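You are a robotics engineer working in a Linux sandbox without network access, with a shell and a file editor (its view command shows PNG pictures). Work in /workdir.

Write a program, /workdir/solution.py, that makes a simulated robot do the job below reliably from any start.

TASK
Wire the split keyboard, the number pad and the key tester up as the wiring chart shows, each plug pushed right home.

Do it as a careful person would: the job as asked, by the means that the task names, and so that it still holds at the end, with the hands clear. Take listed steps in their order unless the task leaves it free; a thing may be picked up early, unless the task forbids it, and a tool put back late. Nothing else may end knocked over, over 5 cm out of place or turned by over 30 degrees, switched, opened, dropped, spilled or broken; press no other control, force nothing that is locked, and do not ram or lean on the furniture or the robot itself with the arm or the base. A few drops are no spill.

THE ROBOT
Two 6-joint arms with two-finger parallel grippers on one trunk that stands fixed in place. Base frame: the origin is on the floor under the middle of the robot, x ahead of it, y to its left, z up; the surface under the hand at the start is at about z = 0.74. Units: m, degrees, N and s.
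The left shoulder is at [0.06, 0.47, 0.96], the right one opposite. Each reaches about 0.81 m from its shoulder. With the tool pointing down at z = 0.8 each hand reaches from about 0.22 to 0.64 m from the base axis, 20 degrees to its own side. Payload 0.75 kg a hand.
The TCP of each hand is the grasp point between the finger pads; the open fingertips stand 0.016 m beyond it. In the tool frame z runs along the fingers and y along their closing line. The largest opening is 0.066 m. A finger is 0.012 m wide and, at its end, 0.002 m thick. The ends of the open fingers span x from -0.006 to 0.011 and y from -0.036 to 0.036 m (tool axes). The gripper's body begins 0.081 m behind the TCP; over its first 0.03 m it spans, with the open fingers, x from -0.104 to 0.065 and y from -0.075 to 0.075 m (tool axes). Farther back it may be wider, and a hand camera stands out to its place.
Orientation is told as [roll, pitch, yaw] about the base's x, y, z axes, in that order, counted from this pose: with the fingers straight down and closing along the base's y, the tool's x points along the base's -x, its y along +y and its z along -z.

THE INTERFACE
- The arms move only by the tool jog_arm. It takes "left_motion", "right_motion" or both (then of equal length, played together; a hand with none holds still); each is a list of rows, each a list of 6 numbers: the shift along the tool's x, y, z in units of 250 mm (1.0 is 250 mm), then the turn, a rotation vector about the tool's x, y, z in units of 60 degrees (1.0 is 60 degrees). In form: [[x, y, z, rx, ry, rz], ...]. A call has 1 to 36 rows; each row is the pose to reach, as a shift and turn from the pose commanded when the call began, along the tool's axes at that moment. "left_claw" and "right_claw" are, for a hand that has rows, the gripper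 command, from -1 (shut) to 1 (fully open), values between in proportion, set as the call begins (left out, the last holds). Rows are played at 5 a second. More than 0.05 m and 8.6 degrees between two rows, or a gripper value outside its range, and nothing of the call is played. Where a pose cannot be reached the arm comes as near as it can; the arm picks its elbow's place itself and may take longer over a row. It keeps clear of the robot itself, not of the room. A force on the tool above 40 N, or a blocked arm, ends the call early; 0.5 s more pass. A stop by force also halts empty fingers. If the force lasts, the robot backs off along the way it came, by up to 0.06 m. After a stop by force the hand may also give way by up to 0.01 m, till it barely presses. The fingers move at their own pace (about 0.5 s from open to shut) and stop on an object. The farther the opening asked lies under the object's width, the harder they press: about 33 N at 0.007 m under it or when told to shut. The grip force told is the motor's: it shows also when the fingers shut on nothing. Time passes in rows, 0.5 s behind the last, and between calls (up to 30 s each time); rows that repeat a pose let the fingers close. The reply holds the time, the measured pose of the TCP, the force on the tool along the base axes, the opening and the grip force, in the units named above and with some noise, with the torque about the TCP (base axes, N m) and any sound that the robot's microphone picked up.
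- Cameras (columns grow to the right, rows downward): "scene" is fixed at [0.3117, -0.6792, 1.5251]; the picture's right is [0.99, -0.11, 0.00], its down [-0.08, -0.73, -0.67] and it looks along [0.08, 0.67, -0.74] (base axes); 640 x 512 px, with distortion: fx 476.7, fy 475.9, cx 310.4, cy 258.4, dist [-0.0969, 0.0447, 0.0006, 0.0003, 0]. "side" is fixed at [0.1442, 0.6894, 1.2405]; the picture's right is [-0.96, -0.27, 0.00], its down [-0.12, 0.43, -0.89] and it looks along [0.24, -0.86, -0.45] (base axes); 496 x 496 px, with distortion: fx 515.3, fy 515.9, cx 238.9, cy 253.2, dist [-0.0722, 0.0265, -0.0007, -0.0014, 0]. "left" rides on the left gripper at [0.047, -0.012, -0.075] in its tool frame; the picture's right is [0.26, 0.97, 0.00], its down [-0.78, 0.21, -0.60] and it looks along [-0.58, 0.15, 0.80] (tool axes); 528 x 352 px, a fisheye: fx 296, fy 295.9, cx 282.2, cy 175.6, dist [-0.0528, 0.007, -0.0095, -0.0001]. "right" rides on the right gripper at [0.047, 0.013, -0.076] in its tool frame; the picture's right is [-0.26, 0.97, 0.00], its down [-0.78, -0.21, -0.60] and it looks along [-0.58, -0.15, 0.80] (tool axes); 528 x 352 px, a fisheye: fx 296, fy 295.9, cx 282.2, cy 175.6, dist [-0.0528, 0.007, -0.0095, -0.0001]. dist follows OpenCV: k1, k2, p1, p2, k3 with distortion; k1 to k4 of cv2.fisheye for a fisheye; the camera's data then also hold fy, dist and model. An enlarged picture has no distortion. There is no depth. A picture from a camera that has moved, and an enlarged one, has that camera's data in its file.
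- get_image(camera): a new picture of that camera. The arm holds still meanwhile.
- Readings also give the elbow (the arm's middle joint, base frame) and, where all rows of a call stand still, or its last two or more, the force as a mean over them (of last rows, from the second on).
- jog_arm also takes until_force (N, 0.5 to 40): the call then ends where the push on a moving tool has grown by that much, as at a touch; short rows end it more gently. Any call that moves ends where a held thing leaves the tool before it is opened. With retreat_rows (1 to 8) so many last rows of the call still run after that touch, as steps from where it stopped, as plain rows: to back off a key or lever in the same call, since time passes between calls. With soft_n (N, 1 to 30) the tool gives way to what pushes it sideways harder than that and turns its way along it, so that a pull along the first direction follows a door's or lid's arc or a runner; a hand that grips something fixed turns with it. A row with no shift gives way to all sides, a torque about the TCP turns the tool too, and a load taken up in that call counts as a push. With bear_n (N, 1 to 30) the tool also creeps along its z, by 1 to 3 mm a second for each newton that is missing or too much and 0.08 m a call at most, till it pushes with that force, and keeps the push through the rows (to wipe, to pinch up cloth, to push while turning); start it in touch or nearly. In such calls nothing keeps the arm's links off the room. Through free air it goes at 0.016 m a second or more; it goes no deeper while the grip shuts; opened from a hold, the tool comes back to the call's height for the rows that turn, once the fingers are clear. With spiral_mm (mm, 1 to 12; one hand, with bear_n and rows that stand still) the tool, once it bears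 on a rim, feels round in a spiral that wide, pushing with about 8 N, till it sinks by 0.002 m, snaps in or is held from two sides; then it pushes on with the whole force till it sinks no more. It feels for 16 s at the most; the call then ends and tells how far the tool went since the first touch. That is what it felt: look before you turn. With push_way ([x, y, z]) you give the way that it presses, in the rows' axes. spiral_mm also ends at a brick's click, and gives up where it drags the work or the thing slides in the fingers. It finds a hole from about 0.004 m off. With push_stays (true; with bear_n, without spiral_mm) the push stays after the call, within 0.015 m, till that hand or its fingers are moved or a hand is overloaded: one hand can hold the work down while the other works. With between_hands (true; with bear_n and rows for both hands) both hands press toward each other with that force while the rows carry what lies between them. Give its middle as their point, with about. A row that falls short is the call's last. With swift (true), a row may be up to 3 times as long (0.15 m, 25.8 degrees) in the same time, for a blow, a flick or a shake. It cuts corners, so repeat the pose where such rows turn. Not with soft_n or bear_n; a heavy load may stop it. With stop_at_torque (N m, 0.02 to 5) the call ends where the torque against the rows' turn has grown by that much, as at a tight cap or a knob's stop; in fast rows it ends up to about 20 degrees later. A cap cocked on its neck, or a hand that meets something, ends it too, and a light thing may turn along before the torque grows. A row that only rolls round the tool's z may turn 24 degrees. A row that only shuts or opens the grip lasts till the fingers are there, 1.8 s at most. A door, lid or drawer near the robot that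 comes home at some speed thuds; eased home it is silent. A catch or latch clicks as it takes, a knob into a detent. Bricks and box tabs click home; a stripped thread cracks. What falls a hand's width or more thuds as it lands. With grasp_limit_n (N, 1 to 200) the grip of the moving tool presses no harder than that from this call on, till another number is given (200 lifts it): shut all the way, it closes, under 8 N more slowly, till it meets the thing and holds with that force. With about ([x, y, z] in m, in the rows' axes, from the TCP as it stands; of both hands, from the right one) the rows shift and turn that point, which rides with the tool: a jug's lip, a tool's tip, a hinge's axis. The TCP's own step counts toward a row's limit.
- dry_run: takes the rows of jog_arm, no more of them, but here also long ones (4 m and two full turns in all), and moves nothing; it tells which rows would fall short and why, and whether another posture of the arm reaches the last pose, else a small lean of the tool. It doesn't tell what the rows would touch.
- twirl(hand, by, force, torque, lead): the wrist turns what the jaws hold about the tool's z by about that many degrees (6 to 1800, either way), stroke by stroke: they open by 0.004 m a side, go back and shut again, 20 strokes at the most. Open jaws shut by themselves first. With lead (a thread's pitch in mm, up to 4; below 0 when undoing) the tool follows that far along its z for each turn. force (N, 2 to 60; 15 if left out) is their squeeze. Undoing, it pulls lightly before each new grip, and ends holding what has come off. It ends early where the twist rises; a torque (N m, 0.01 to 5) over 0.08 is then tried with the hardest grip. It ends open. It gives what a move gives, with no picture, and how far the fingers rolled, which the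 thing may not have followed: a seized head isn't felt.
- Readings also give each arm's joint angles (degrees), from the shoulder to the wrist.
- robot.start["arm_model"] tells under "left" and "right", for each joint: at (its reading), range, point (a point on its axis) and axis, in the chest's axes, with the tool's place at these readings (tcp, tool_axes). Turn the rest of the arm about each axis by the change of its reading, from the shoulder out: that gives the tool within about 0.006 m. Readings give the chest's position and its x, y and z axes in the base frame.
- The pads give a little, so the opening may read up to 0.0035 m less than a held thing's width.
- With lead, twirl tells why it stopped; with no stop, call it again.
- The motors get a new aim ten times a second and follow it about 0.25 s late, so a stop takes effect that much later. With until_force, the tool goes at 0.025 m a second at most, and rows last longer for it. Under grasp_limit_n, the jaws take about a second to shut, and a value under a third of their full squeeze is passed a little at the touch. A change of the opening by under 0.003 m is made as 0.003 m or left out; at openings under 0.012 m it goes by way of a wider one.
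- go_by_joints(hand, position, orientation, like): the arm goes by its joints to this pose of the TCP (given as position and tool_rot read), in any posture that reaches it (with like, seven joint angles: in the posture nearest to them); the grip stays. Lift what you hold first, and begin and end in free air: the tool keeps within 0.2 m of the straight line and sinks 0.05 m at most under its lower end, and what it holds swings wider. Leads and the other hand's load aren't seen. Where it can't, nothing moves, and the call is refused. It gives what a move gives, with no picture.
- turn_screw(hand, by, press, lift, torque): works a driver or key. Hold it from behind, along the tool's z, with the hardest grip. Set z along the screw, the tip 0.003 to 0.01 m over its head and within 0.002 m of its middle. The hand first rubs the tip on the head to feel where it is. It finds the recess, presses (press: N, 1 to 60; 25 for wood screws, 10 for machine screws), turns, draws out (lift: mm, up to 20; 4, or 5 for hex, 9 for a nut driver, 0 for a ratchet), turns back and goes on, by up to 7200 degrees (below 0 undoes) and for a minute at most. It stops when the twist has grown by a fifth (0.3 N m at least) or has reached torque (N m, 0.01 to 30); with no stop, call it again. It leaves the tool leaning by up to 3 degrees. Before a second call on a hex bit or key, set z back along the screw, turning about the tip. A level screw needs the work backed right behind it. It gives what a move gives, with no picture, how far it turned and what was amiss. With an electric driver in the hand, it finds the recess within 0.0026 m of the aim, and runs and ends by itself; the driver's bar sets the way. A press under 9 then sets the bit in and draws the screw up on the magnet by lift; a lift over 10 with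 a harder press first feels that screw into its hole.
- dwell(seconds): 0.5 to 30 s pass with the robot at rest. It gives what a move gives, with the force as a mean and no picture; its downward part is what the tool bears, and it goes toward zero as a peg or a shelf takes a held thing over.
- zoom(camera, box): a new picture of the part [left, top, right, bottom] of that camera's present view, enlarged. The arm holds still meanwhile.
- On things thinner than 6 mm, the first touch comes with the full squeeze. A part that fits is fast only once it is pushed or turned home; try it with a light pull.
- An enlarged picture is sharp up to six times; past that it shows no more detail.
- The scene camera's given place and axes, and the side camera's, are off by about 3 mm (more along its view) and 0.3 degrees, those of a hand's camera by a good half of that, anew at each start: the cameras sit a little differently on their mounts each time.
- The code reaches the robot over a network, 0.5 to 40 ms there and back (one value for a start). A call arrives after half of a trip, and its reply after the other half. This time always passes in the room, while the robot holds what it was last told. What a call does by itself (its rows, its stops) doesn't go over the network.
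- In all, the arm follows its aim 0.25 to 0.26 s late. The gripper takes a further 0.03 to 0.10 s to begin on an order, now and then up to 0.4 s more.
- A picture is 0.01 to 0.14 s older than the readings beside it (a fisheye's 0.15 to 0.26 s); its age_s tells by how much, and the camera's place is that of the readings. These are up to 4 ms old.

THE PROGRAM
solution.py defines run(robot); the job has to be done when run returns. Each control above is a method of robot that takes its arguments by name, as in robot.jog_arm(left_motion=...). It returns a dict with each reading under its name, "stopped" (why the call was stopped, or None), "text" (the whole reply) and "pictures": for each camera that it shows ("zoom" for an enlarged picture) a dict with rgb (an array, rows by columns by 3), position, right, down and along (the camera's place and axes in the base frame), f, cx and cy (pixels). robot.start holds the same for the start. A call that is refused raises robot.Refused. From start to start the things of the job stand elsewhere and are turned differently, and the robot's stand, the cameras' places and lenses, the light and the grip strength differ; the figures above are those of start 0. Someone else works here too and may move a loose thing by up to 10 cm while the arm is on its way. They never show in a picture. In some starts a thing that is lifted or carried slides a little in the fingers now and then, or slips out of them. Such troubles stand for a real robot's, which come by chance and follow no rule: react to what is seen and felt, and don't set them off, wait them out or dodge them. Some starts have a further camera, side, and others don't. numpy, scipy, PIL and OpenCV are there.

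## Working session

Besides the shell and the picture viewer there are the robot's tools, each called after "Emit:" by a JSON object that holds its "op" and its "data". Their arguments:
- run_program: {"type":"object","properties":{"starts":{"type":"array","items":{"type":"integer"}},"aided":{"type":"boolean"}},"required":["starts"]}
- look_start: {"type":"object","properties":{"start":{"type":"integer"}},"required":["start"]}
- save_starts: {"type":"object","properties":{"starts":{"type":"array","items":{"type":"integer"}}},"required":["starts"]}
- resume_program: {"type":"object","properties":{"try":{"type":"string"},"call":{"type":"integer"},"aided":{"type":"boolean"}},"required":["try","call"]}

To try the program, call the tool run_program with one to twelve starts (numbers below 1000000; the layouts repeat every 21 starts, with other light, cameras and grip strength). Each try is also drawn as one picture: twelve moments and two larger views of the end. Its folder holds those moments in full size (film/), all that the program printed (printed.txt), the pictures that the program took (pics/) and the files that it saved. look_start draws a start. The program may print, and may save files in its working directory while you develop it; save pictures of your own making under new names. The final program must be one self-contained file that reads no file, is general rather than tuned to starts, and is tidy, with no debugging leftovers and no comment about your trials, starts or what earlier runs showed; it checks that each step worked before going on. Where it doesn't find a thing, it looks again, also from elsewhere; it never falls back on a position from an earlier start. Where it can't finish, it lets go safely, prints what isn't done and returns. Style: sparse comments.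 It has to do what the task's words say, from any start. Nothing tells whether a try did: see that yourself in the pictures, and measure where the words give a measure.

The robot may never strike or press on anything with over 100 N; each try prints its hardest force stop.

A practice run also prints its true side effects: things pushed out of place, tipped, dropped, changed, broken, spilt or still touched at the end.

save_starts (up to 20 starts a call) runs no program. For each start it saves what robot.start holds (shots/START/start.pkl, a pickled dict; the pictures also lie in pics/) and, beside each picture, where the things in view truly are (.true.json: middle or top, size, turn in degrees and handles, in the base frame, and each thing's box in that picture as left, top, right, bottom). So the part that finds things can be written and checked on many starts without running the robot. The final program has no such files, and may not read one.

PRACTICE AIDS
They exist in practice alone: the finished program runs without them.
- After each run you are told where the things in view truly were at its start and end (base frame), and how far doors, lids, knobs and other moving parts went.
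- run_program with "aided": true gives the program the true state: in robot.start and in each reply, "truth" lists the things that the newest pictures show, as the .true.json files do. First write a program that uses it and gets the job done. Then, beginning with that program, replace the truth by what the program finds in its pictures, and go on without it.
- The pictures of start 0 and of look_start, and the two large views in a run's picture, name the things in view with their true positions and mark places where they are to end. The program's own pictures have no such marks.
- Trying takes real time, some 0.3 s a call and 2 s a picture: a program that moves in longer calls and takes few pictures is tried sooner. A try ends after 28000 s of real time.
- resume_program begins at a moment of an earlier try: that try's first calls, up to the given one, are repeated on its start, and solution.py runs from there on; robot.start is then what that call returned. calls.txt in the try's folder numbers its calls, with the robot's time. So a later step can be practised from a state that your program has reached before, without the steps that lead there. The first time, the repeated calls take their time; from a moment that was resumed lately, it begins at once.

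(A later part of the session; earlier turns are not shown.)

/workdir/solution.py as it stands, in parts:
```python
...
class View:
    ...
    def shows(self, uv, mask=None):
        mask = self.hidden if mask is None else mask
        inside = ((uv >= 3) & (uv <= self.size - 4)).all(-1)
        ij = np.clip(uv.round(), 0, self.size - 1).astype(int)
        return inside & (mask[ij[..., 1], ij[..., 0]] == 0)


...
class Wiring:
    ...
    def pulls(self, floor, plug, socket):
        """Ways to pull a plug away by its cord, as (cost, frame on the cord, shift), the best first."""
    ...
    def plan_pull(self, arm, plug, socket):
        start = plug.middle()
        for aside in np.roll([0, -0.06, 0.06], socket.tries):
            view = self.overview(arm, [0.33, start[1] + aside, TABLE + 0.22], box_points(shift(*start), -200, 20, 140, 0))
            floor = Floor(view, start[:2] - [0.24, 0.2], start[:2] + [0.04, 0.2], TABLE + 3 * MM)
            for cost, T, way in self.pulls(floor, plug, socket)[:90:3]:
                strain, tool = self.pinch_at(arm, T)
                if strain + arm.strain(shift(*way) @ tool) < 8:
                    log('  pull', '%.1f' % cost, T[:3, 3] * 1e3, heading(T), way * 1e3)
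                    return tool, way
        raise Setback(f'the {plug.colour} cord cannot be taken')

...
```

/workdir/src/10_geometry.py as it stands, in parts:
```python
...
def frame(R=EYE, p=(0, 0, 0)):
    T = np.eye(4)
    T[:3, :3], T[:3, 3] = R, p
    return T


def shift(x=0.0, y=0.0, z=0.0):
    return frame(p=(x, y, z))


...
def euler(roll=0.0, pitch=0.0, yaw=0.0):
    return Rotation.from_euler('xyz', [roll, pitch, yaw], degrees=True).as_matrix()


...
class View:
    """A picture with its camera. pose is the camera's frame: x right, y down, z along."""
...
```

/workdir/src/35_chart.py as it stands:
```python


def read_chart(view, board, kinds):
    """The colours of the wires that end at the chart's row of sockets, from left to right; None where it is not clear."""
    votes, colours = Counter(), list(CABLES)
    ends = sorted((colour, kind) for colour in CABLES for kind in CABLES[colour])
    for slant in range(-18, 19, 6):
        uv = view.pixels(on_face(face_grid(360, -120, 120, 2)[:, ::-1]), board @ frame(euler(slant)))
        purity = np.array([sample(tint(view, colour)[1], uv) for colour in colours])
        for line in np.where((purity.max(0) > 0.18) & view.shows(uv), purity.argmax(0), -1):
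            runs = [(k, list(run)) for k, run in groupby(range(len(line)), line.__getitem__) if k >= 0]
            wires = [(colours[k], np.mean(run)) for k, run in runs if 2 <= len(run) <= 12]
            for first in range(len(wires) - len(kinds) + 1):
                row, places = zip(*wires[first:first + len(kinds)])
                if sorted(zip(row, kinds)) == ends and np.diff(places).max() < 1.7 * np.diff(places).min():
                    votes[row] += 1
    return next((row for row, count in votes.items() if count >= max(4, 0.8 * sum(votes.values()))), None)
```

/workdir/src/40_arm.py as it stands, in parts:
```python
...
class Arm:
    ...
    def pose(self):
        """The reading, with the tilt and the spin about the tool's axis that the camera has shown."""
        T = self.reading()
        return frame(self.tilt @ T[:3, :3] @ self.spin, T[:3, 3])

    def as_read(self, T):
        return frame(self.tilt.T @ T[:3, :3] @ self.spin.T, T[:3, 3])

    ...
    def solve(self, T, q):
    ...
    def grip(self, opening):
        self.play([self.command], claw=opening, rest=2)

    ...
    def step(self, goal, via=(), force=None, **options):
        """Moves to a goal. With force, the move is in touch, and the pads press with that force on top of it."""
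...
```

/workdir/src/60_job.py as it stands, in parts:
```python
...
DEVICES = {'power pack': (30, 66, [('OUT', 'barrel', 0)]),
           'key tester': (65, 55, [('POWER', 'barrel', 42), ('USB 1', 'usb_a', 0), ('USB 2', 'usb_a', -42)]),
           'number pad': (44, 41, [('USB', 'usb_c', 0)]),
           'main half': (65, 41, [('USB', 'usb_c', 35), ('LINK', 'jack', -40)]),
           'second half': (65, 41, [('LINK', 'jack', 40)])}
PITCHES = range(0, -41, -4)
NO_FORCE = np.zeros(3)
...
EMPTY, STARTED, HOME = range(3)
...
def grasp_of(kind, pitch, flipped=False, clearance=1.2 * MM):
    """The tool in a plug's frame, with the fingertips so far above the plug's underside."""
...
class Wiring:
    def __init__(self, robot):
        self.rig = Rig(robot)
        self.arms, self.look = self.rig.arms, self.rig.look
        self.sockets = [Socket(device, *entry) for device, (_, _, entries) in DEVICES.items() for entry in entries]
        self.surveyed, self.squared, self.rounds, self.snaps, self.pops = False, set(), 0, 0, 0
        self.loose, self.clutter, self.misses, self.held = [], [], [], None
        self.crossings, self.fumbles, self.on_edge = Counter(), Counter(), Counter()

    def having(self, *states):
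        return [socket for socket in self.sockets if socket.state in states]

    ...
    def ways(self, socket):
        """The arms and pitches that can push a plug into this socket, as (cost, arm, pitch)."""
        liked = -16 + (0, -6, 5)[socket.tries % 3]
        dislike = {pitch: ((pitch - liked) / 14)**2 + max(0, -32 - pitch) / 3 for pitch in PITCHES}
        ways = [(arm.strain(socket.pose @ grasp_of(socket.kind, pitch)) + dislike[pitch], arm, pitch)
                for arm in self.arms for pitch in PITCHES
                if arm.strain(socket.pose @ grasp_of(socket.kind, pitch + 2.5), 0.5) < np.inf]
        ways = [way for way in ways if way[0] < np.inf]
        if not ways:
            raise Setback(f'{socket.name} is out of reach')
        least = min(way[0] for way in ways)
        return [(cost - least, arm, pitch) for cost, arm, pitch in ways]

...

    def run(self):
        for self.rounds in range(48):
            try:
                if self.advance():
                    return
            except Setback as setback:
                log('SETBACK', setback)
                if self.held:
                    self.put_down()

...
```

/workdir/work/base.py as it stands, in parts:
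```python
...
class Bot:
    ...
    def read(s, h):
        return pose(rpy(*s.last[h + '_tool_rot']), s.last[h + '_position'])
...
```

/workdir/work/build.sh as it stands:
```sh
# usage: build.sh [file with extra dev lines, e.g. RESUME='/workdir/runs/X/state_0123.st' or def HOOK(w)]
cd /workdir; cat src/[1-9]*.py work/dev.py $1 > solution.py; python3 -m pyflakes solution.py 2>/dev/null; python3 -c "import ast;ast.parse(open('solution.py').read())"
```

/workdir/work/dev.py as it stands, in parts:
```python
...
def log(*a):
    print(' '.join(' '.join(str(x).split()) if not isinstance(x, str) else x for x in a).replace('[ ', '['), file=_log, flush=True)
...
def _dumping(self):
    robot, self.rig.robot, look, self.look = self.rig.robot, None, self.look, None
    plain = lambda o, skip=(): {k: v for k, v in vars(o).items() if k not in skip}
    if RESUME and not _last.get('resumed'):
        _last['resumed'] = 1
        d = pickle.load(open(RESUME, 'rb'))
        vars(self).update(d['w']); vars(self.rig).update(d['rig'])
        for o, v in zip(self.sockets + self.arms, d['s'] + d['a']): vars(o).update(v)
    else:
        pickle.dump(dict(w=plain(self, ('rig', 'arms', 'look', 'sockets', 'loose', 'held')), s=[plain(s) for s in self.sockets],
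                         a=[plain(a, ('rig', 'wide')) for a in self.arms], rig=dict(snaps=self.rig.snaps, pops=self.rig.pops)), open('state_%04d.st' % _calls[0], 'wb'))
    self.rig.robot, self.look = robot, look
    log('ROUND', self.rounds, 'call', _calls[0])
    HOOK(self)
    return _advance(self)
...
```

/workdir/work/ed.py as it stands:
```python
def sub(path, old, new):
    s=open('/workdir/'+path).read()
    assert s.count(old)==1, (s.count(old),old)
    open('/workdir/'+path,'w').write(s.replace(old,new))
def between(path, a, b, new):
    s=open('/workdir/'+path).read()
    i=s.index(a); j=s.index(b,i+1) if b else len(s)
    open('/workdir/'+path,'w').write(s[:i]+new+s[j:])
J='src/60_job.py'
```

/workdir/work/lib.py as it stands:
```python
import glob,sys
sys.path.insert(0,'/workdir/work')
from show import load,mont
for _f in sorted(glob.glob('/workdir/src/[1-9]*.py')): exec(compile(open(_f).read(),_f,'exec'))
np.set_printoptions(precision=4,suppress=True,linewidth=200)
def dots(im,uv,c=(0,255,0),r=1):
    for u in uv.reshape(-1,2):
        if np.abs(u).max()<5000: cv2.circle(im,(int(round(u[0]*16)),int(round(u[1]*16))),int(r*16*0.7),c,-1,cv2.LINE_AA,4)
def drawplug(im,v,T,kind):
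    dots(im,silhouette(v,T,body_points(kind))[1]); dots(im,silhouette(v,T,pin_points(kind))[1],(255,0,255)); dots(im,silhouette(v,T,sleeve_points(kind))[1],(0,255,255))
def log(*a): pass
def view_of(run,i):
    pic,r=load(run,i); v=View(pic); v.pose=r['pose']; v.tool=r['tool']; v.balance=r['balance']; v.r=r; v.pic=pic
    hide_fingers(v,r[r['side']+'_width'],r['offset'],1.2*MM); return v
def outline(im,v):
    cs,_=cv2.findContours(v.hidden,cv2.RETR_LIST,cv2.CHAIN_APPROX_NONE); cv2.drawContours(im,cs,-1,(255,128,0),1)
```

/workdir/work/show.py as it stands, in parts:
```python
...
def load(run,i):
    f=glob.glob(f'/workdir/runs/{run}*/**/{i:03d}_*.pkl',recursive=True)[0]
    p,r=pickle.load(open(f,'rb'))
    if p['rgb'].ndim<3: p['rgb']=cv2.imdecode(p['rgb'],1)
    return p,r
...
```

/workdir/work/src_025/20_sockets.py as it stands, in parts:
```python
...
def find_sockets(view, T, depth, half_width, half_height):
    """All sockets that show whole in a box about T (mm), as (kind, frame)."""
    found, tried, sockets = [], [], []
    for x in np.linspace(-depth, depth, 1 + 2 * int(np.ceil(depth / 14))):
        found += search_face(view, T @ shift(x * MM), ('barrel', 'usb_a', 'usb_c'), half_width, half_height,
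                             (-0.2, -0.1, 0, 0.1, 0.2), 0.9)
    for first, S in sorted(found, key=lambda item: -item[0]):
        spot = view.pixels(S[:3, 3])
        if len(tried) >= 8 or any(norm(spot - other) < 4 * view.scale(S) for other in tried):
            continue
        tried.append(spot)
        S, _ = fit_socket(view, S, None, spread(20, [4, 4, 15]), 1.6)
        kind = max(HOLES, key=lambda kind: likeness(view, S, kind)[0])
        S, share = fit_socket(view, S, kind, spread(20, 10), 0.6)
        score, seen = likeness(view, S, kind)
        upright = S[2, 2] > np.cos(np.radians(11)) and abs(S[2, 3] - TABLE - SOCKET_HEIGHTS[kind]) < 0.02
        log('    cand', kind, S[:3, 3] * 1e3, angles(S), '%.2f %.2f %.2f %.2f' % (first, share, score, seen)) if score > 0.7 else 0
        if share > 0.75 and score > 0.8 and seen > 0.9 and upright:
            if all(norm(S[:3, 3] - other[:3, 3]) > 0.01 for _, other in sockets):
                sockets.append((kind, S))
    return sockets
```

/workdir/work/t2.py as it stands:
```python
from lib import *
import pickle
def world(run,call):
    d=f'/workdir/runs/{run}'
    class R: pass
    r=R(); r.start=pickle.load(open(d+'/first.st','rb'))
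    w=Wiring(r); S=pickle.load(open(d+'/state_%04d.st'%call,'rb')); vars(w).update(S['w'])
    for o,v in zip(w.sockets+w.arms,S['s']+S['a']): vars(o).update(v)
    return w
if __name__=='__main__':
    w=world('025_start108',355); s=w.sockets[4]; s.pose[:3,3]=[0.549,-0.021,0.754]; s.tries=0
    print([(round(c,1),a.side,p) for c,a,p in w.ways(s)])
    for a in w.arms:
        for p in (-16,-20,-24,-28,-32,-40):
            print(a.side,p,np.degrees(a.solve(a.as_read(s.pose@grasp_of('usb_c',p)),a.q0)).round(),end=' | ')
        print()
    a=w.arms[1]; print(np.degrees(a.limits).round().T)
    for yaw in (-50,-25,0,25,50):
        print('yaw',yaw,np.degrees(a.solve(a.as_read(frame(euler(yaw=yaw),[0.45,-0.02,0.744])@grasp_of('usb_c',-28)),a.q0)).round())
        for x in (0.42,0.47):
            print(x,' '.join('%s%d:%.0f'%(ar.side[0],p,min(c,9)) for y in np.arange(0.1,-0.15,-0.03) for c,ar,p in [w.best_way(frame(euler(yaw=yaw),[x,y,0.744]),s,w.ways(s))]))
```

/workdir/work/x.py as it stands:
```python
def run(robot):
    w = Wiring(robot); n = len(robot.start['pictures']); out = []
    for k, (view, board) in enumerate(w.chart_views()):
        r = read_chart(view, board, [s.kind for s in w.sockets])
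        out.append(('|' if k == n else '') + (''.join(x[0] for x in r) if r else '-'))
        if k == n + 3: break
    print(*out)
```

View /workdir/work/v.jpg

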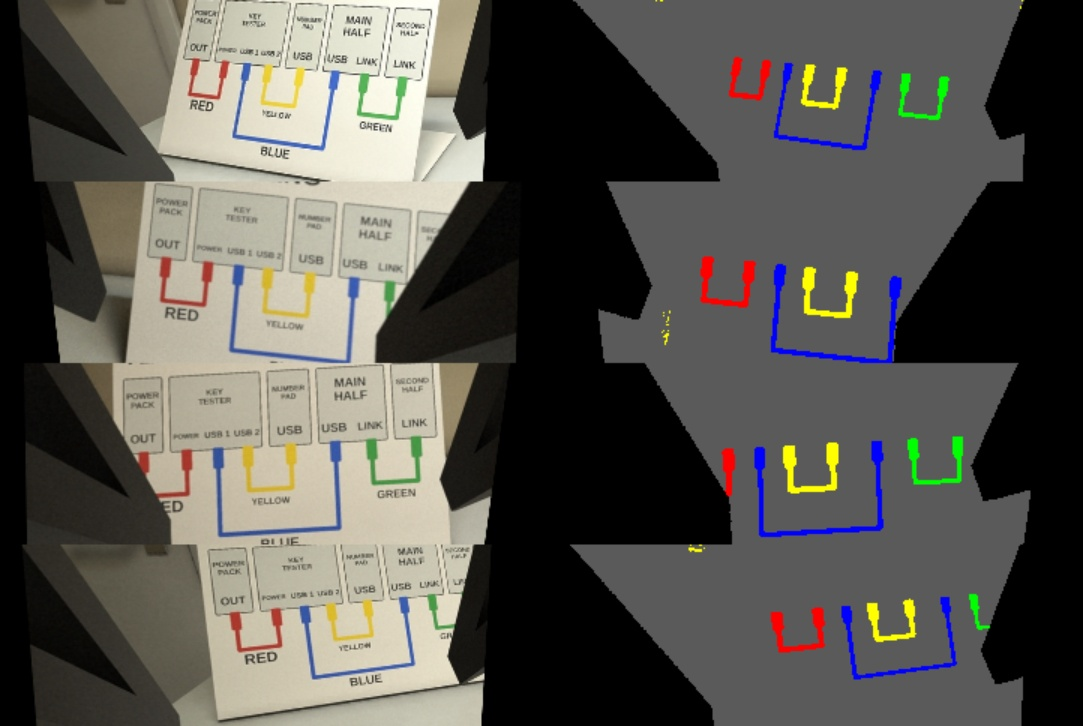

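```bash
cd /workdir/work && sed -i 's/< 1.7 \* np.diff/< 2.5 * np.diff/' ../src/35_chart.py && cat > t7.py <<'EOF'
from t2 import *
kinds=[e[1] for d in DEVICES.values() for e in d[2]]
for n in range(40):
    s=pickle.load(open(f'/workdir/shots/{n}/start.pkl','rb'))
    out=[]
    for c in s['pictures']:
        r=read_chart(View(s['pictures'][c]),frame(euler(pitch=25),[0.77,0.04,0.86]),kinds); out.append('-' if not r else '+' if ''.join(x[0] for x in r)=='rrbyybgg' else 'WRONG')
    print(n,''.join(out),end=' | ')
EOF
python3 t7.py; sed -i 's/n + 3/n + 5/' x.py; sh build.sh work/x.py
```

```text
0 +--+ | 1 ---+ | 2 +--- | 3 +--- | 4 +--+ | 5 +--+ | 6 +--- | 7 +--+ | 8 +--- | 9 +--- | 10 +--- | 11 +--+ | 12 +--- | 13 +--+ | 14 +--- | 15 +--+ | 16 +-++ | 17 +--+ | 18 +--+ | 19 +--+ | 20 +--+ | 21 +--+ | 22 +--+ | 23 +--+ | 24 +-++ | 25 +--- | 26 +--- | 27 +--- | 28 +--+ | 29 +--+ | 30 +--+ | 31 +--+ | 32 +--- | 33 +--- | 34 +--+ | 35 +--+ | 36 +--+ | 37 +-+- | 38 +--- | 39 +--- | 
```

Emit:
{"op": "run_program", "data": {"starts": [1,15,10,0], "aided": true}}

```text
start 1: the program ran to its end; ended at 34 s after 20 calls; force stops 0; side effects: none; picture: runs/028_start1/film.png
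truly, at the start (base frame, m): red cable middle [0.317, 0.312, 0.744]; red plug middle [0.391, 0.384, 0.745], turned -73.0 degrees; red plug middle [0.423, 0.296, 0.745], turned -72.0 degrees; yellow cable middle [0.333, 0.3, 0.743]; yellow plug middle [0.432, 0.341, 0.744], turned -96.0 degrees; yellow plug middle [0.42, 0.241, 0.744], turned -94.0 degrees; blue cable middle [0.301, 0.138, 0.742]; blue plug middle [0.441, 0.163, 0.744], turned -121.0 degrees; blue plug middle [0.341, 0.002, 0.744], turned -121.0 degrees; green cable middle [0.279, -0.249, 0.743]; green plug middle [0.365, -0.182, 0.745], turned -80.0 degrees; green plug middle [0.383, -0.28, 0.745], turned -80.0 degrees; power pack middle [0.544, 0.345, 0.773], turned -86.0 degrees; main keyboard half middle [0.536, -0.056, 0.761], turned -90.0 degrees; key tester middle [0.538, 0.223, 0.767], turned -91.0 degrees; number pad middle [0.537, 0.079, 0.761], turned -87.0 degrees
truly, at the end (base frame, m): red cable middle [0.317, 0.312, 0.744]; red plug middle [0.391, 0.384, 0.745], turned -73.0 degrees; red plug middle [0.423, 0.296, 0.745], turned -72.0 degrees; yellow cable middle [0.333, 0.3, 0.743]; yellow plug middle [0.432, 0.341, 0.744], turned -96.0 degrees; yellow plug middle [0.42, 0.241, 0.744], turned -94.0 degrees; blue cable middle [0.301, 0.138, 0.742]; blue plug middle [0.441, 0.163, 0.744], turned -121.0 degrees; blue plug middle [0.341, 0.002, 0.744], turned -121.0 degrees; green cable middle [0.279, -0.249, 0.743]; green plug middle [0.365, -0.182, 0.745], turned -80.0 degrees; green plug middle [0.383, -0.28, 0.745], turned -80.0 degrees; power pack middle [0.544, 0.345, 0.773], turned -86.0 degrees; key tester middle [0.538, 0.223, 0.767], turned -91.0 degrees; second keyboard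 half middle [0.548, -0.213, 0.761], turned -90.0 degrees; main keyboard half middle [0.536, -0.056, 0.761], turned -90.0 degrees
- - - rrbyybgg |rrbyybgg rrbyybgg - - rrbyybgg -

start 15: the program ran to its end; ended at 35 s after 20 calls; force stops 0; side effects: none; picture: runs/028_start15/film.png
truly, at the start (base frame, m): red cable middle [0.365, 0.399, 0.743]; red plug middle [0.465, 0.437, 0.745], turned -97.0 degrees; red plug middle [0.453, 0.338, 0.745], turned -97.0 degrees; yellow cable middle [0.391, 0.268, 0.743]; yellow plug middle [0.497, 0.269, 0.744], turned -118.0 degrees; yellow plug middle [0.45, 0.181, 0.744], turned -117.0 degrees; blue cable middle [0.366, 0.005, 0.743]; blue plug middle [0.461, 0.111, 0.744], turned -84.0 degrees; blue plug middle [0.48, -0.078, 0.744], turned -84.0 degrees; green cable middle [0.348, -0.035, 0.743]; green plug middle [0.456, -0.025, 0.745], turned -112.0 degrees; green plug middle [0.419, -0.118, 0.745], turned -112.0 degrees; power pack middle [0.589, 0.393, 0.773], turned -93.0 degrees; key tester middle [0.593, 0.267, 0.767], turned -90.0 degrees; main keyboard half middle [0.57, -0.005, 0.761], turned -89.0 degrees; second keyboard half middle [0.58, -0.174, 0.761], turned -91.0 degrees
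truly, at the end (base frame, m): red cable middle [0.365, 0.399, 0.743]; red plug middle [0.465, 0.437, 0.745], turned -97.0 degrees; red plug middle [0.453, 0.338, 0.745], turned -97.0 degrees; yellow cable middle [0.391, 0.268, 0.743]; yellow plug middle [0.497, 0.269, 0.744], turned -118.0 degrees; yellow plug middle [0.45, 0.181, 0.744], turned -117.0 degrees; blue cable middle [0.366, 0.005, 0.743]; blue plug middle [0.461, 0.111, 0.744], turned -84.0 degrees; blue plug middle [0.48, -0.078, 0.744], turned -84.0 degrees; green cable middle [0.348, -0.035, 0.743]; green plug middle [0.456, -0.025, 0.745], turned -112.0 degrees; green plug middle [0.419, -0.118, 0.745], turned -112.0 degrees; power pack middle [0.589, 0.393, 0.773], turned -93.0 degrees; key tester middle [0.593, 0.267, 0.767], turned -90.0 degrees; second keyboard half middle [0.58, -0.174, 0.761], turned -91.0 degrees; main keyboard half middle [0.57, -0.005, 0.761], turned -89.0 degrees
rrbyybgg - - rrbyybgg |rrbyybgg rrbyybgg - - rrbyybgg rrbyybgg

start 10: the program ran to its end; ended at 34 s after 20 calls; force stops 0; side effects: none; picture: runs/028_start10/film.png
truly, at the start (base frame, m): red cable middle [0.271, 0.157, 0.743]; red plug middle [0.367, 0.2, 0.745], turned -93.0 degrees; red plug middle [0.363, 0.099, 0.746], turned -96.0 degrees; yellow cable middle [0.339, 0.062, 0.744]; yellow plug middle [0.429, 0.106, 0.744], turned -87.0 degrees; yellow plug middle [0.433, 0.006, 0.744], turned -87.0 degrees; blue cable middle [0.275, -0.131, 0.742]; blue plug middle [0.387, -0.043, 0.744], turned -93.0 degrees; blue plug middle [0.374, -0.232, 0.744], turned -93.0 degrees; green cable middle [0.321, -0.312, 0.743]; green plug middle [0.419, -0.264, 0.745], turned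 -91.0 degrees; green plug middle [0.417, -0.364, 0.745], turned -91.0 degrees; power pack middle [0.522, 0.248, 0.773], turned -88.0 degrees; key tester middle [0.529, 0.123, 0.767], turned -98.0 degrees; main keyboard half middle [0.537, -0.148, 0.761], turned -81.0 degrees; number pad middle [0.548, -0.014, 0.761], turned -90.0 degrees
truly, at the end (base frame, m): red cable middle [0.271, 0.157, 0.743]; red plug middle [0.367, 0.2, 0.745], turned -93.0 degrees; red plug middle [0.363, 0.099, 0.746], turned -96.0 degrees; yellow cable middle [0.339, 0.062, 0.744]; yellow plug middle [0.429, 0.106, 0.744], turned -87.0 degrees; yellow plug middle [0.433, 0.006, 0.744], turned -87.0 degrees; blue cable middle [0.275, -0.131, 0.742]; blue plug middle [0.387, -0.043, 0.744], turned -93.0 degrees; blue plug middle [0.374, -0.232, 0.744], turned -93.0 degrees; green cable middle [0.321, -0.312, 0.743]; green plug middle [0.419, -0.264, 0.745], turned -91.0 degrees; green plug middle [0.417, -0.364, 0.745], turned -91.0 degrees; power pack middle [0.522, 0.248, 0.773], turned -88.0 degrees; main keyboard half middle [0.537, -0.148, 0.761], turned -81.0 degrees; number pad middle [0.548, -0.014, 0.761], turned -90.0 degrees; second keyboard half middle [0.534, -0.31, 0.761], turned -81.0 degrees
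rrbyybgg - - - |- - rrbyybgg rrbyybgg - -

start 0: the program ran to its end; ended at 33 s after 20 calls; force stops 0; side effects: none; picture: runs/028_start0/film.png
truly, at the start (base frame, m): red cable middle [0.319, 0.101, 0.743]; red plug middle [0.41, 0.156, 0.745], turned -87.0 degrees; red plug middle [0.416, 0.056, 0.745], turned -87.0 degrees; yellow cable middle [0.321, 0.167, 0.744]; yellow plug middle [0.424, 0.196, 0.744], turned -102.0 degrees; yellow plug middle [0.402, 0.099, 0.744], turned -102.0 degrees; blue cable middle [0.277, -0.125, 0.742]; blue plug middle [0.374, -0.021, 0.744], turned -85.0 degrees; blue plug middle [0.391, -0.21, 0.744], turned -84.0 degrees; green cable middle [0.319, -0.365, 0.743]; green plug middle [0.396, -0.289, 0.745], turned -73.0 degrees; green plug middle [0.426, -0.384, 0.745], turned -73.0 degrees; key tester middle [0.538, 0.128, 0.767], turned -93.0 degrees; power pack middle [0.538, 0.249, 0.773], turned -89.0 degrees; main keyboard half middle [0.535, -0.157, 0.761], turned -93.0 degrees; number pad middle [0.528, -0.015, 0.761], turned -96.0 degrees
truly, at the end (base frame, m): red cable middle [0.319, 0.101, 0.743]; red plug middle [0.41, 0.156, 0.745], turned -87.0 degrees; red plug middle [0.416, 0.056, 0.745], turned -87.0 degrees; yellow cable middle [0.321, 0.167, 0.744]; yellow plug middle [0.424, 0.196, 0.744], turned -102.0 degrees; yellow plug middle [0.402, 0.099, 0.744], turned -102.0 degrees; blue cable middle [0.277, -0.125, 0.742]; blue plug middle [0.374, -0.021, 0.744], turned -85.0 degrees; blue plug middle [0.391, -0.21, 0.744], turned -84.0 degrees; green cable middle [0.319, -0.365, 0.743]; green plug middle [0.396, -0.289, 0.745], turned -73.0 degrees; green plug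 middle [0.426, -0.384, 0.745], turned -73.0 degrees; power pack middle [0.538, 0.249, 0.773], turned -89.0 degrees; main keyboard half middle [0.535, -0.157, 0.761], turned -93.0 degrees; number pad middle [0.528, -0.015, 0.761], turned -96.0 degrees; second keyboard half middle [0.53, -0.317, 0.761], turned -90.0 degrees
rrbyybgg - - rrbyybgg |- - rrbyybgg rrbyybgg - -
```

```bash
cd /workdir && sh work/build.sh; grep -h SETBACK runs/02[0-6]_*/log.txt | sed 's/\(red\|blue\|green\|yellow\)/X/' | sort | uniq -c | sort -rn; grep -h -o "heard: .*" runs/02[0-6]_*/log.txt | sort | uniq -c; grep -l "slipped out\|does not sit" runs/0[12]*/log.txt; grep -h -o "stopped in row [0-9]* ([a-z]* hand): [a-z ]*" runs/02[0-6]_*/log.txt | sed 's/.*hand): //' | sort | uniq -c
```

```text
     83 SETBACK the X cord cannot be taken
     19 SETBACK number pad USB is not as it was
     19 SETBACK not all sockets were found
     18 SETBACK the X plug sits badly in the fingers
     12 SETBACK the X plug lies under a cable
      6 SETBACK the X plug is not where it was
      5 SETBACK the X plug was not gripped cleanly
      3 SETBACK main half LINK does not show past the plug
      2 SETBACK the X plug does not show from near by
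      2 SETBACK key tester USB 1 is not as it was
      1 SETBACK the X plug does not sit in the fingers
      1 SETBACK the X cord was not gripped cleanly
      1 SETBACK second half LINK does not show past the plug
      1 SETBACK main half LINK is not as it was
      5 heard: pop
      1 heard: pop, thud
    387 heard: snap
runs/019_start10/log.txt
runs/019_start12/log.txt
runs/024_start34/log.txt
     23 the arm was blocked
      1 the arm was blocked 
     10 the force on the tool passed its limit at 
```

```bash
cd /workdir/work && cat > t5.py <<'EOF'
from t2 import *
w=world('026_start110',509); s=w.sockets[4]; s.tries=0
for x,y in ((0.550,0.009),(0.550,0.0),(0.552,-0.004),(0.555,0.0),(0.55,-0.018),(0.55,0.036)):
    s.pose[:2,3]=x,y
    try: print(x,y,[(round(c,1),a.side[0],p) for c,a,p in w.ways(s)])
    except Setback as e: print(x,y,e)
    for a in w.arms: print('    ',[np.degrees(a.solve(a.as_read(s.pose@grasp_of('usb_c',p)),a.q0))[1].round(1) for p in (-36,-40,-44)],end='')
    print()
EOF
python3 t5.py
```

```text
0.55 0.009 [(np.float64(0.0), 'l', -36), (np.float64(1.0), 'l', -40)]
     [np.float64(67.3), np.float64(66.0), np.float64(65.4)]     [np.float64(70.7), np.float64(69.0), np.float64(68.0)]
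0.55 0.0 [(np.float64(0.0), 'r', -40)]
     [np.float64(70.1), np.float64(68.5), np.float64(67.6)]     [np.float64(67.7), np.float64(66.5), np.float64(65.8)]
0.552 -0.004 [(np.float64(0.0), 'r', -36), (np.float64(1.0), 'r', -40)]
     [np.float64(72.3), np.float64(70.2), np.float64(69.1)]     [np.float64(67.0), np.float64(65.8), np.float64(65.2)]
0.555 0.0 [(np.float64(0.0), 'r', -40)]
     [np.float64(71.5), np.float64(69.6), np.float64(68.5)]     [np.float64(68.9), np.float64(67.4), np.float64(66.6)]
0.55 -0.018 [(np.float64(1.1), 'r', -28), (np.float64(0.0), 'r', -32), (np.float64(1.5), 'r', -36), (np.float64(3.6), 'r', -40)]
     [np.float64(85.3), np.float64(75.8), np.float64(73.4)]     [np.float64(63.2), np.float64(62.4), np.float64(62.0)]
0.55 0.036 [(np.float64(1.1), 'l', -24), (np.float64(0.0), 'l', -28), (np.float64(0.3), 'l', -32), (np.float64(2.3), 'l', -36), (np.float64(4.6), 'l', -40)]
     [np.float64(61.0), np.float64(60.3), np.float64(60.0)]     [np.float64(84.6), np.float64(76.2), np.float64(79.7)]
```

```bash
cd /workdir/work && cat > e1.py <<'EOF'
from ed import *
sub(J, "PITCHES = range(0, -41, -4)", "PITCHES = range(0, -45, -4)")
between(J, "        liked = -16 + (0, -6, 5)", "        if not ways:", '''        liked, ways = -16 + (0, -6, 5)[socket.tries % 3], []
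        for arm, pitch in product(self.arms, PITCHES):
            strain, steeper = (arm.strain(socket.pose @ grasp_of(socket.kind, pitch + more), 0.5) for more in (0, 2.5))
            cost = strain + 5 * (steeper == np.inf) + ((pitch - liked) / 14)**2 + max(0, -32 - pitch) / 3
            if cost < np.inf:
                ways.append((cost, arm, pitch))
''')
between(J, "    def run(self):", None, '''    def attempt(self, step, *arguments):
        """What a step gives, or None where it went wrong."""
        try:
            return step(*arguments)
        except (Setback, self.rig.robot.Refused, ValueError, cv2.error) as trouble:
            self.trouble = trouble
            log('SETBACK' if isinstance(trouble, Setback) else 'ERROR ' + __import__('traceback').format_exc(), trouble)
            return None

    def free_hand(self):
        if self.held:
            self.attempt(self.put_down)
        if self.held:
            self.attempt(self.let_go, self.held[0])

    def run(self):
        for self.rounds in range(48):
            done = self.attempt(self.advance)
            self.free_hand()
            if done:
                break
        for arm in self.arms:
            self.attempt(self.park, arm)


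def run(robot):
    wiring = Wiring(robot)
    wiring.run()
    undone = wiring.having(EMPTY, STARTED)
    for socket in undone:
        print(f'Not done: no plug is home in {socket.name}.')
    if undone and wiring.trouble:
        print(f'Last trouble: {wiring.trouble}.')
''')
sub(J, "self.loose, self.clutter, self.misses, self.held = [], [], [], None", "self.loose, self.clutter, self.misses, self.held, self.trouble = [], [], [], None, None")
EOF
python3 e1.py && python3 t5.py | grep -v "^  " && sed -i "s/('rig', 'arms', 'look', 'sockets', 'loose', 'held')/('rig', 'arms', 'look', 'sockets', 'loose', 'held', 'trouble')/" dev.py && cat > x.py <<'EOF'
_inj = Counter()
_nj, _lift, _lu = Wiring.next_job, Wiring.lift, Wiring.line_up
def _next(self, jobs):
    s, p = _nj(self, jobs); _inj['job'] += 1
    if _inj['job'] == 1:
        log('INJECT plug moved'); p.pose = shift(-0.03, 0.085) @ p.pose
    if _inj['job'] == 7:
        log('INJECT plug moved a little'); p.pose = shift(-0.02, -0.025) @ p.pose @ frame(euler(yaw=25))
    return s, p
Wiring.next_job = _next
def _l(self, arm, plug, back):
    _lift(self, arm, plug, back); _inj['lift'] += 1
    if _inj['lift'] == 2:
        log('INJECT slip out'); arm.grip(0.03); arm.step(shift(z=0.01) @ arm.pose(), force=NO_FORCE); arm.grip(0)
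Wiring.lift = _l
def _u(self, arm, plug, socket):
    _inj['lu'] += 1
    if _inj['lu'] == 3:
        log('INJECT slip out before socket'); arm.grip(0.03); arm.step(shift(z=0.01) @ arm.pose(), force=NO_FORCE); arm.grip(0)
    return _lu(self, arm, plug, socket)
Wiring.line_up = _u
def HOOK(w):
    if w.rounds == 3:
        log('INJECT device moved'); s = w.sockets[-1]; s.pose = shift(0.03, -0.08) @ s.pose @ frame(euler(yaw=8))
EOF
sh build.sh work/x.py; echo ok
```

```text
0.55 0.009 [(np.float64(6.0), 'l', -32), (np.float64(0.0), 'l', -36), (np.float64(1.0), 'l', -40), (np.float64(2.8), 'l', -44), (np.float64(9.6), 'r', -40), (np.float64(5.5), 'r', -44)]
0.55 0.0 [(np.float64(3.2), 'l', -40), (np.float64(4.4), 'l', -44), (np.float64(0.0), 'r', -36), (np.float64(0.7), 'r', -40), (np.float64(2.5), 'r', -44)]
0.552 -0.004 [(np.float64(12.4), 'l', -44), (np.float64(5.8), 'r', -32), (np.float64(0.0), 'r', -36), (np.float64(1.0), 'r', -40), (np.float64(2.9), 'r', -44)]
0.555 0.0 [(np.float64(3.9), 'l', -44), (np.float64(4.9), 'r', -36), (np.float64(0.0), 'r', -40), (np.float64(1.5), 'r', -44)]
0.55 -0.018 [(np.float64(1.1), 'r', -28), (np.float64(0.0), 'r', -32), (np.float64(1.5), 'r', -36), (np.float64(3.6), 'r', -40), (np.float64(6.0), 'r', -44)]
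0.55 0.036 [(np.float64(1.1), 'l', -24), (np.float64(0.0), 'l', -28), (np.float64(0.3), 'l', -32), (np.float64(2.3), 'l', -36), (np.float64(4.6), 'l', -40), (np.float64(7.0), 'l', -44)]
ok
```

Emit:
{"op": "run_program", "data": {"starts": [131,132,137], "aided": true}}

```text
start 131: the program ran to its end; ended at 962 s after 736 calls; force stops 0; side effects: none; picture: runs/029_start131/film.png
truly, at the start (base frame, m): red cable middle [0.35, 0.231, 0.743]; red plug middle [0.451, 0.278, 0.745], turned -87.0 degrees; red plug middle [0.438, 0.184, 0.745], turned -89.0 degrees; yellow cable middle [0.365, 0.1, 0.743]; yellow plug middle [0.463, 0.118, 0.744], turned -110.0 degrees; yellow plug middle [0.446, 0.026, 0.744], turned -109.0 degrees; blue cable middle [0.368, -0.151, 0.742]; blue plug middle [0.467, -0.049, 0.744], turned -86.0 degrees; blue plug middle [0.479, -0.238, 0.744], turned -86.0 degrees; green cable middle [0.289, -0.255, 0.742]; green plug middle [0.378, -0.192, 0.745], turned -82.0 degrees; green plug middle [0.392, -0.292, 0.745], turned -83.0 degrees; key tester middle [0.587, 0.132, 0.767], turned -92.0 degrees; power pack middle [0.579, 0.255, 0.773], turned -84.0 degrees; number pad middle [0.587, -0.001, 0.761], turned -84.0 degrees; main keyboard half middle [0.581, -0.145, 0.761], turned -88.0 degrees
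truly, at the end (base frame, m): red cable middle [0.443, 0.215, 0.754]; red plug middle [0.536, 0.255, 0.768], turned -90.0 degrees; red plug middle [0.536, 0.175, 0.768], turned -90.0 degrees; yellow cable middle [0.442, 0.049, 0.751]; yellow plug middle [0.536, 0.091, 0.768], turned -90.0 degrees; yellow plug middle [0.535, 0.002, 0.755], turned -90.0 degrees; blue cable middle [0.437, 0.009, 0.751]; blue plug middle [0.536, 0.133, 0.768], turned -90.0 degrees; blue plug middle [0.535, -0.11, 0.755], turned -90.0 degrees; green cable middle [0.442, -0.229, 0.747]; green plug middle [0.538, -0.185, 0.755], turned -90.0 degrees; green plug middle [0.539, -0.273, 0.755], turned -90.0 degrees; second keyboard half middle [0.599, -0.313, 0.761], turned -90.0 degrees; power pack middle [0.599, 0.255, 0.773], turned -90.0 degrees; main keyboard half middle [0.599, -0.145, 0.761], turned -90.0 degrees; key tester middle [0.599, 0.133, 0.767], turned -90.0 degrees

start 132: the program ran to its end; ended at 1018 s after 806 calls; force stops 0; side effects: none; picture: runs/029_start132/film.png
truly, at the start (base frame, m): red cable middle [0.353, 0.301, 0.743]; red plug middle [0.453, 0.338, 0.745], turned -97.0 degrees; red plug middle [0.441, 0.239, 0.745], turned -97.0 degrees; yellow cable middle [0.355, 0.155, 0.743]; yellow plug middle [0.454, 0.196, 0.744], turned -96.0 degrees; yellow plug middle [0.443, 0.096, 0.744], turned -96.0 degrees; blue cable middle [0.328, -0.004, 0.742]; blue plug middle [0.466, 0.03, 0.744], turned -118.0 degrees; blue plug middle [0.377, -0.136, 0.744], turned -118.0 degrees; green cable middle [0.35, -0.272, 0.743]; green plug middle [0.452, -0.235, 0.745], turned -98.0 degrees; green plug middle [0.438, -0.334, 0.745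], turned -98.0 degrees; key tester middle [0.579, 0.167, 0.767], turned -93.0 degrees; power pack middle [0.579, 0.3, 0.773], turned -89.0 degrees; number pad middle [0.598, 0.036, 0.761], turned -90.0 degrees
truly, at the end (base frame, m): red cable middle [0.443, 0.254, 0.754]; red plug middle [0.536, 0.3, 0.768], turned -90.0 degrees; red plug middle [0.536, 0.208, 0.768], turned -89.0 degrees; yellow cable middle [0.443, 0.085, 0.751]; yellow plug middle [0.536, 0.125, 0.768], turned -90.0 degrees; yellow plug middle [0.535, 0.036, 0.755], turned -90.0 degrees; blue cable middle [0.435, 0.047, 0.75]; blue plug middle [0.536, 0.167, 0.768], turned -90.0 degrees; blue plug middle [0.534, -0.065, 0.755], turned -90.0 degrees; green cable middle [0.442, -0.178, 0.747]; green plug middle [0.538, -0.14, 0.755], turned -90.0 degrees; green plug middle [0.538, -0.218, 0.755], turned -90.0 degrees; power pack middle [0.599, 0.3, 0.773], turned -90.0 degrees; second keyboard half middle [0.599, -0.258, 0.761], turned -90.0 degrees; key tester middle [0.599, 0.167, 0.767], turned -90.0 degrees

start 137: the program ran to its end; ended at 920 s after 723 calls; force stops 0; side effects: none; picture: runs/029_start137/film.png
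truly, at the start (base frame, m): red cable middle [0.311, 0.267, 0.743]; red plug middle [0.409, 0.309, 0.745], turned -94.0 degrees; red plug middle [0.401, 0.209, 0.745], turned -94.0 degrees; yellow cable middle [0.31, 0.151, 0.744]; yellow plug middle [0.415, 0.17, 0.744], turned -112.0 degrees; yellow plug middle [0.381, 0.07, 0.744], turned -108.0 degrees; blue cable middle [0.265, 0.011, 0.742]; blue plug middle [0.363, 0.12, 0.744], turned -83.0 degrees; blue plug middle [0.377, -0.071, 0.744], turned -85.0 degrees; green cable middle [0.332, -0.282, 0.743]; green plug middle [0.427, -0.228, 0.745], turned -88.0 degrees; green plug middle [0.43, -0.328, 0.745], turned -88.0 degrees; key tester middle [0.539, 0.187, 0.767], turned -87.0 degrees; power pack middle [0.533, 0.305, 0.773], turned -85.0 degrees; main keyboard half middle [0.548, -0.103, 0.761], turned -90.0 degrees; number pad middle [0.547, 0.056, 0.761], turned -88.0 degrees
truly, at the end (base frame, m): red cable middle [0.392, 0.266, 0.754]; red plug middle [0.486, 0.304, 0.768], turned -90.0 degrees; red plug middle [0.486, 0.228, 0.768], turned -90.0 degrees; yellow cable middle [0.392, 0.102, 0.751]; yellow plug middle [0.486, 0.144, 0.768], turned -90.0 degrees; yellow plug middle [0.485, 0.057, 0.755], turned -90.0 degrees; blue cable middle [0.39, 0.06, 0.75]; blue plug middle [0.486, 0.186, 0.768], turned -90.0 degrees; blue plug middle [0.485, -0.069, 0.755], turned -90.0 degrees; green cable middle [0.392, -0.191, 0.747]; green plug middle [0.488, -0.144, 0.755], turned -90.0 degrees; green plug middle [0.489, -0.239, 0.755], turned -90.0 degrees; power pack middle [0.549, 0.304, 0.773], turned -90.0 degrees; second keyboard half middle [0.549, -0.279, 0.761], turned -90.0 degrees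; key tester middle [0.549, 0.186, 0.767], turned -90.0 degrees; main keyboard half middle [0.549, -0.104, 0.761], turned -90.0 degrees
```

```bash
cd /workdir && sh work/build.sh; python3 work/sum.py 029 | cut -c1-190; grep -n "INJECT\|ERROR\|SETBACK" runs/029_*/log.txt | cut -c1-150; cat runs/029_*/printed.txt
```

```text
== 029_start131
25 key tester USB 2 (440,195|-20) 2.58 left -16 0.0 !!the yellow plug is not where it was
33 number pad USB (458,19|-19) 2.64 left -36 0.0 g12.0 e7 P18 c-0.2
53 main half LINK (387,-193|6) 2.50 right -16 0.0 g9.0 !!the green plug slipped out
60 power pack OUT (459,272|0) 2.63 left -16 0.1 g9.8 e3 P18 c0.1
75 key tester POWER (471,168|-17) 2.59 left -16 0.0 g9.8 !!the red plug slipped out
83 second half LINK (397,-289|5) 2.27 right -8 0.4 !!second half LINK is not as it was
108 key tester POWER (504,156|26) 2.64 left -20 0.0 g10.0 e2 P18 c0.1
121 key tester USB 2 (498,141|16) 2.50 left -20 0.0 g14.9 e2 P18 c-0.2
133 key tester USB 1 (487,-40|2) 2.42 left 0 inf SHIFT(b 1 -16 F) g15.0 lay(423,-5|0)
137 key tester USB 1 (428,0|17) 2.53 left -16 0.0 land-6/1 g15.0 e3 P18 c-0.0
158 main half USB (469,-219|-55) 2.50 right -16 0.0 g11.9 e3 P18 c-0.2
178 main half LINK (437,-48|27) 2.35 right -20 0.0 g9.0 e2 P21 c-0.0
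190 second half LINK (396,-298|-50) 2.58 right -20 0.0 g8.9 e2 P24 c-0.1 c0.2 c0.1 c-0.1 c-0.1 c-0.3 c-0.2 c0.0 c-0.1
== 029_start132
26 key tester USB 2 (427,259|-7) 2.61 left -12 0.1 !!the yellow plug is not where it was
35 number pad USB (448,80|-8) 2.63 left -24 0.0 g11.9 e4 P18 c-0.1
52 power pack OUT (468,325|-9) 2.65 left -12 0.1 g9.9 !!the red plug slipped out
60 key tester USB 1 (472,16|-29) 2.21 left -16 0.0 land-30/337 !!the blue plug lies under a cable
68 second half LINK (444,-336|-7) 2.63 right -8 0.3 !!second half LINK is not as it was
95 main half USB (385,-137|-27) 2.61 right -20 0.0 g12.1 e3 P18 c-0.1
112 main half LINK (437,-258|16) 2.55 right -8 0.3 g8.8 !!the green plug slipped out
122 power pack OUT (470,345|-10) 2.61 left -12 0.6 g9.9 e2 P18 c0.2
143 main half LINK (522,-119|5) 2.61 right -20 0.0 g8.8 e2 P21 c0.2
162 second half LINK (450,-327|-50) 2.30 right -20 0.0 g8.8 e2 P21 c0.2
174 key tester POWER (449,222|-25) 2.60 left -12 0.2 land-12/16 g9.9 e2 P18 c0.3
187 key tester USB 2 (468,196|31) 2.34 left -20 0.0 land-6/0 g15.0 e3 P18 c-0.1
200 key tester USB 1 (475,22|-29) 2.07 left -20 0.0 DRAG(b) g3.1
204 key tester USB 1 (517,110|-11) 2.37 left 0 inf DRAG(b) g3.2
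210 key tester USB 1 (469,76|15) 2.53 left -20 0.0 g15.1 e3 P18 c-0.0 c0.2 c0.4 c-0.1 c-0.1 c-0.1 c-0.1 c0.2 c0.2
== 029_start137
26 power pack OUT (386,382|-5) 2.58 left -4 0.8 !!the red plug is not where it was
35 key tester POWER (407,205|-4) 2.71 left -16 0.1 g10.1 e3 P18 c0.2
52 key tester USB 2 (419,162|-23) 2.70 left -16 0.0 g14.8 !!the yellow plug slipped out
60 number pad USB (397,69|-21) 2.65 left -16 0.0 g11.9 e4 P18 c-0.1
77 main half USB (387,-71|2) 2.58 right -16 0.0 g11.9 !!the blue plug slipped out
90 main half LINK (435,-231|0) 2.62 right -16 0.0 g9.0 e2 P21 c0.3
105 second half LINK (418,-352|-9) 2.59 right -8 0.4 !!second half LINK is not as it was
131 power pack OUT (427,315|7) 2.71 left -12 0.5 g10.1 e3 P18 c0.2
153 key tester USB 2 (428,175|14) 2.73 left -20 0.0 g14.8 e3 P21 c-0.1
167 key tester USB 1 (375,125|7) 2.58 left -16 0.0 land+12/0 g14.8 e3 P18 c-0.0
180 main half USB (461,-71|-13) 2.54 right -20 0.0 g11.9 e3 P21 c-0.1
193 second half LINK (437,-330|-34) 2.64 right -20 0.0 g9.0 e1 P24 c0.2 c0.3 c0.2 c-0.0 c-0.1 c-0.2 c-0.1 c0.2 c0.2
runs/029_start131/log.txt:151:INJECT plug moved
runs/029_start131/log.txt:159:SETBACK the yellow plug is not where it was
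runs/029_start131/log.txt:287:INJECT slip out
runs/029_start131/log.txt:288:SETBACK the green plug slipped out
runs/029_start131/log.txt:290:INJECT device moved
runs/029_start131/log.txt:399:INJECT slip out before socket
runs/029_start131/log.txt:400:SETBACK the red plug slipped out
runs/029_start131/log.txt:438:SETBACK second half LINK is not as it was
runs/029_start131/log.txt:509:INJECT plug moved a little
runs/029_start132/log.txt:160:INJECT plug moved
runs/029_start132/log.txt:168:SETBACK the yellow plug is not where it was
runs/029_start132/log.txt:265:INJECT slip out
runs/029_start132/log.txt:266:SETBACK the red plug slipped out
runs/029_start132/log.txt:268:INJECT device moved
runs/029_start132/log.txt:299:SETBACK the blue plug lies under a cable
runs/029_start132/log.txt:340:SETBACK second half LINK is not as it was
runs/029_start132/log.txt:478:INJECT plug moved a little
runs/029_start132/log.txt:495:INJECT slip out before socket
runs/029_start132/log.txt:496:SETBACK the green plug slipped out
runs/029_start137/log.txt:156:INJECT plug moved
runs/029_start137/log.txt:164:SETBACK the red plug is not where it was
runs/029_start137/log.txt:274:INJECT slip out
runs/029_start137/log.txt:275:SETBACK the yellow plug slipped out
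runs/029_start137/log.txt:277:INJECT device moved
runs/029_start137/log.txt:395:INJECT slip out before socket
runs/029_start137/log.txt:396:SETBACK the blue plug slipped out
runs/029_start137/log.txt:515:INJECT plug moved a little
runs/029_start137/log.txt:533:SETBACK second half LINK is not as it was
```

```bash
cd /workdir/work && cp -r ../src src_029 && cat > e1.py <<'EOF'
from ed import *
S='src/20_sockets.py'
sub(S,"for first, S in sorted(found","for _, S in sorted(found")
sub(S,"'%.2f %.2f %.2f %.2f' % (first, share, score, seen)","'%.2f %.2f %.2f' % (share, score, seen)")
sub(J,"for cost, T, way in self.pulls(","for _, T, way in self.pulls(")
sub(J,"log('  pull', '%.1f' % cost, ","log('  pull', ")
EOF
python3 e1.py; cat > final.py <<'EOF'
import glob,re,ast
head='''"""Wires up the split keyboard, the number pad and the key tester as the chart behind them shows.

The devices are slid back against their rail, which holds them. Each plug is then measured with a hand camera, picked up,
steered into its socket by looking past it between the fingers, pushed till it snaps and looked at once more.
"""
'''
s=head+''.join(open(f).read() for f in sorted(glob.glob('/workdir/src/[1-9]*.py')))
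s=''.join(l for l in s.splitlines(True) if not l.lstrip().startswith('log('))
ast.parse(s); assert not re.search(r'(?<![.\w])log\(',s)
open('/workdir/solution.py','w').write(s)
names=Counter=None
import collections
words=collections.Counter(re.findall(r'[A-Za-z_]\w*',s))
t=ast.parse(s)
for n in ast.walk(t):
    if isinstance(n,(ast.FunctionDef,ast.ClassDef)) and words[n.name]<2: print('unused def',n.name)
    if isinstance(n,ast.Attribute) and isinstance(n.ctx,ast.Store) and not any(isinstance(m,ast.Attribute) and m.attr==n.attr and isinstance(m.ctx,ast.Load) for m in ast.walk(t)): print('unused attr',n.attr)
    if isinstance(n,ast.FunctionDef):
        st={m.id for m in ast.walk(n) if isinstance(m,ast.Name) and isinstance(m.ctx,ast.Store)}|{a.arg for a in n.args.args}
        ld={m.id for m in ast.walk(n) if isinstance(m,ast.Name) and isinstance(m.ctx,ast.Load)}
        if st-ld-{'_','self'}: print('unused in',n.name,st-ld-{'_','self'})
for n in t.body:
    if isinstance(n,ast.Assign):
        for m in ast.walk(n.targets[0]):
            if isinstance(m,ast.Name) and words[m.id]<2: print('unused const',m.id)
    if isinstance(n,(ast.Import,ast.ImportFrom)):
        for a in n.names:
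            if words[a.asname or a.name]<2: print('unused import',a.name)
print(len(s.splitlines()),'lines; long:',[(i+1,len(l)) for i,l in enumerate(s.splitlines()) if len(l)>125])
EOF
python3 final.py; grep -n "#" ../solution.py
```

```text
1718 lines; long: [(775, 127), (1317, 126), (1570, 130)]
177:# Sockets. Frame: middle of the plate, x into the device, z up. Sizes in mm.
319:# Plugs. Frame: middle of the body's front, x along the pin, z up. Sizes in mm.
590:STIFFNESS = np.degrees([1.35, 5.0, 4.0, 1.15, 2.35, 1.0])  # N m a radian
754:# Corners of a finger's inner face in the tool frame (x, z), its thickness there and how far it leans out, in mm.
824:# The row of devices from left to right: half width, height, and the sockets' labels, kinds and places (mm).
835:# Ways in which a plug may have moved in the fingers: along, up (mm) and tilted (degrees).
896:    # Getting about
947:    # The chart and the sockets
1118:    # Loose plugs
1263:            # Held on edge: it is to be let go a little above the table, rolled back or, the next time, rolled on.
1402:    # Plugging in
1452:                # The pin bears on the plate, so that is nearer along the line of sight than it looked.
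1533:    # Planning
```

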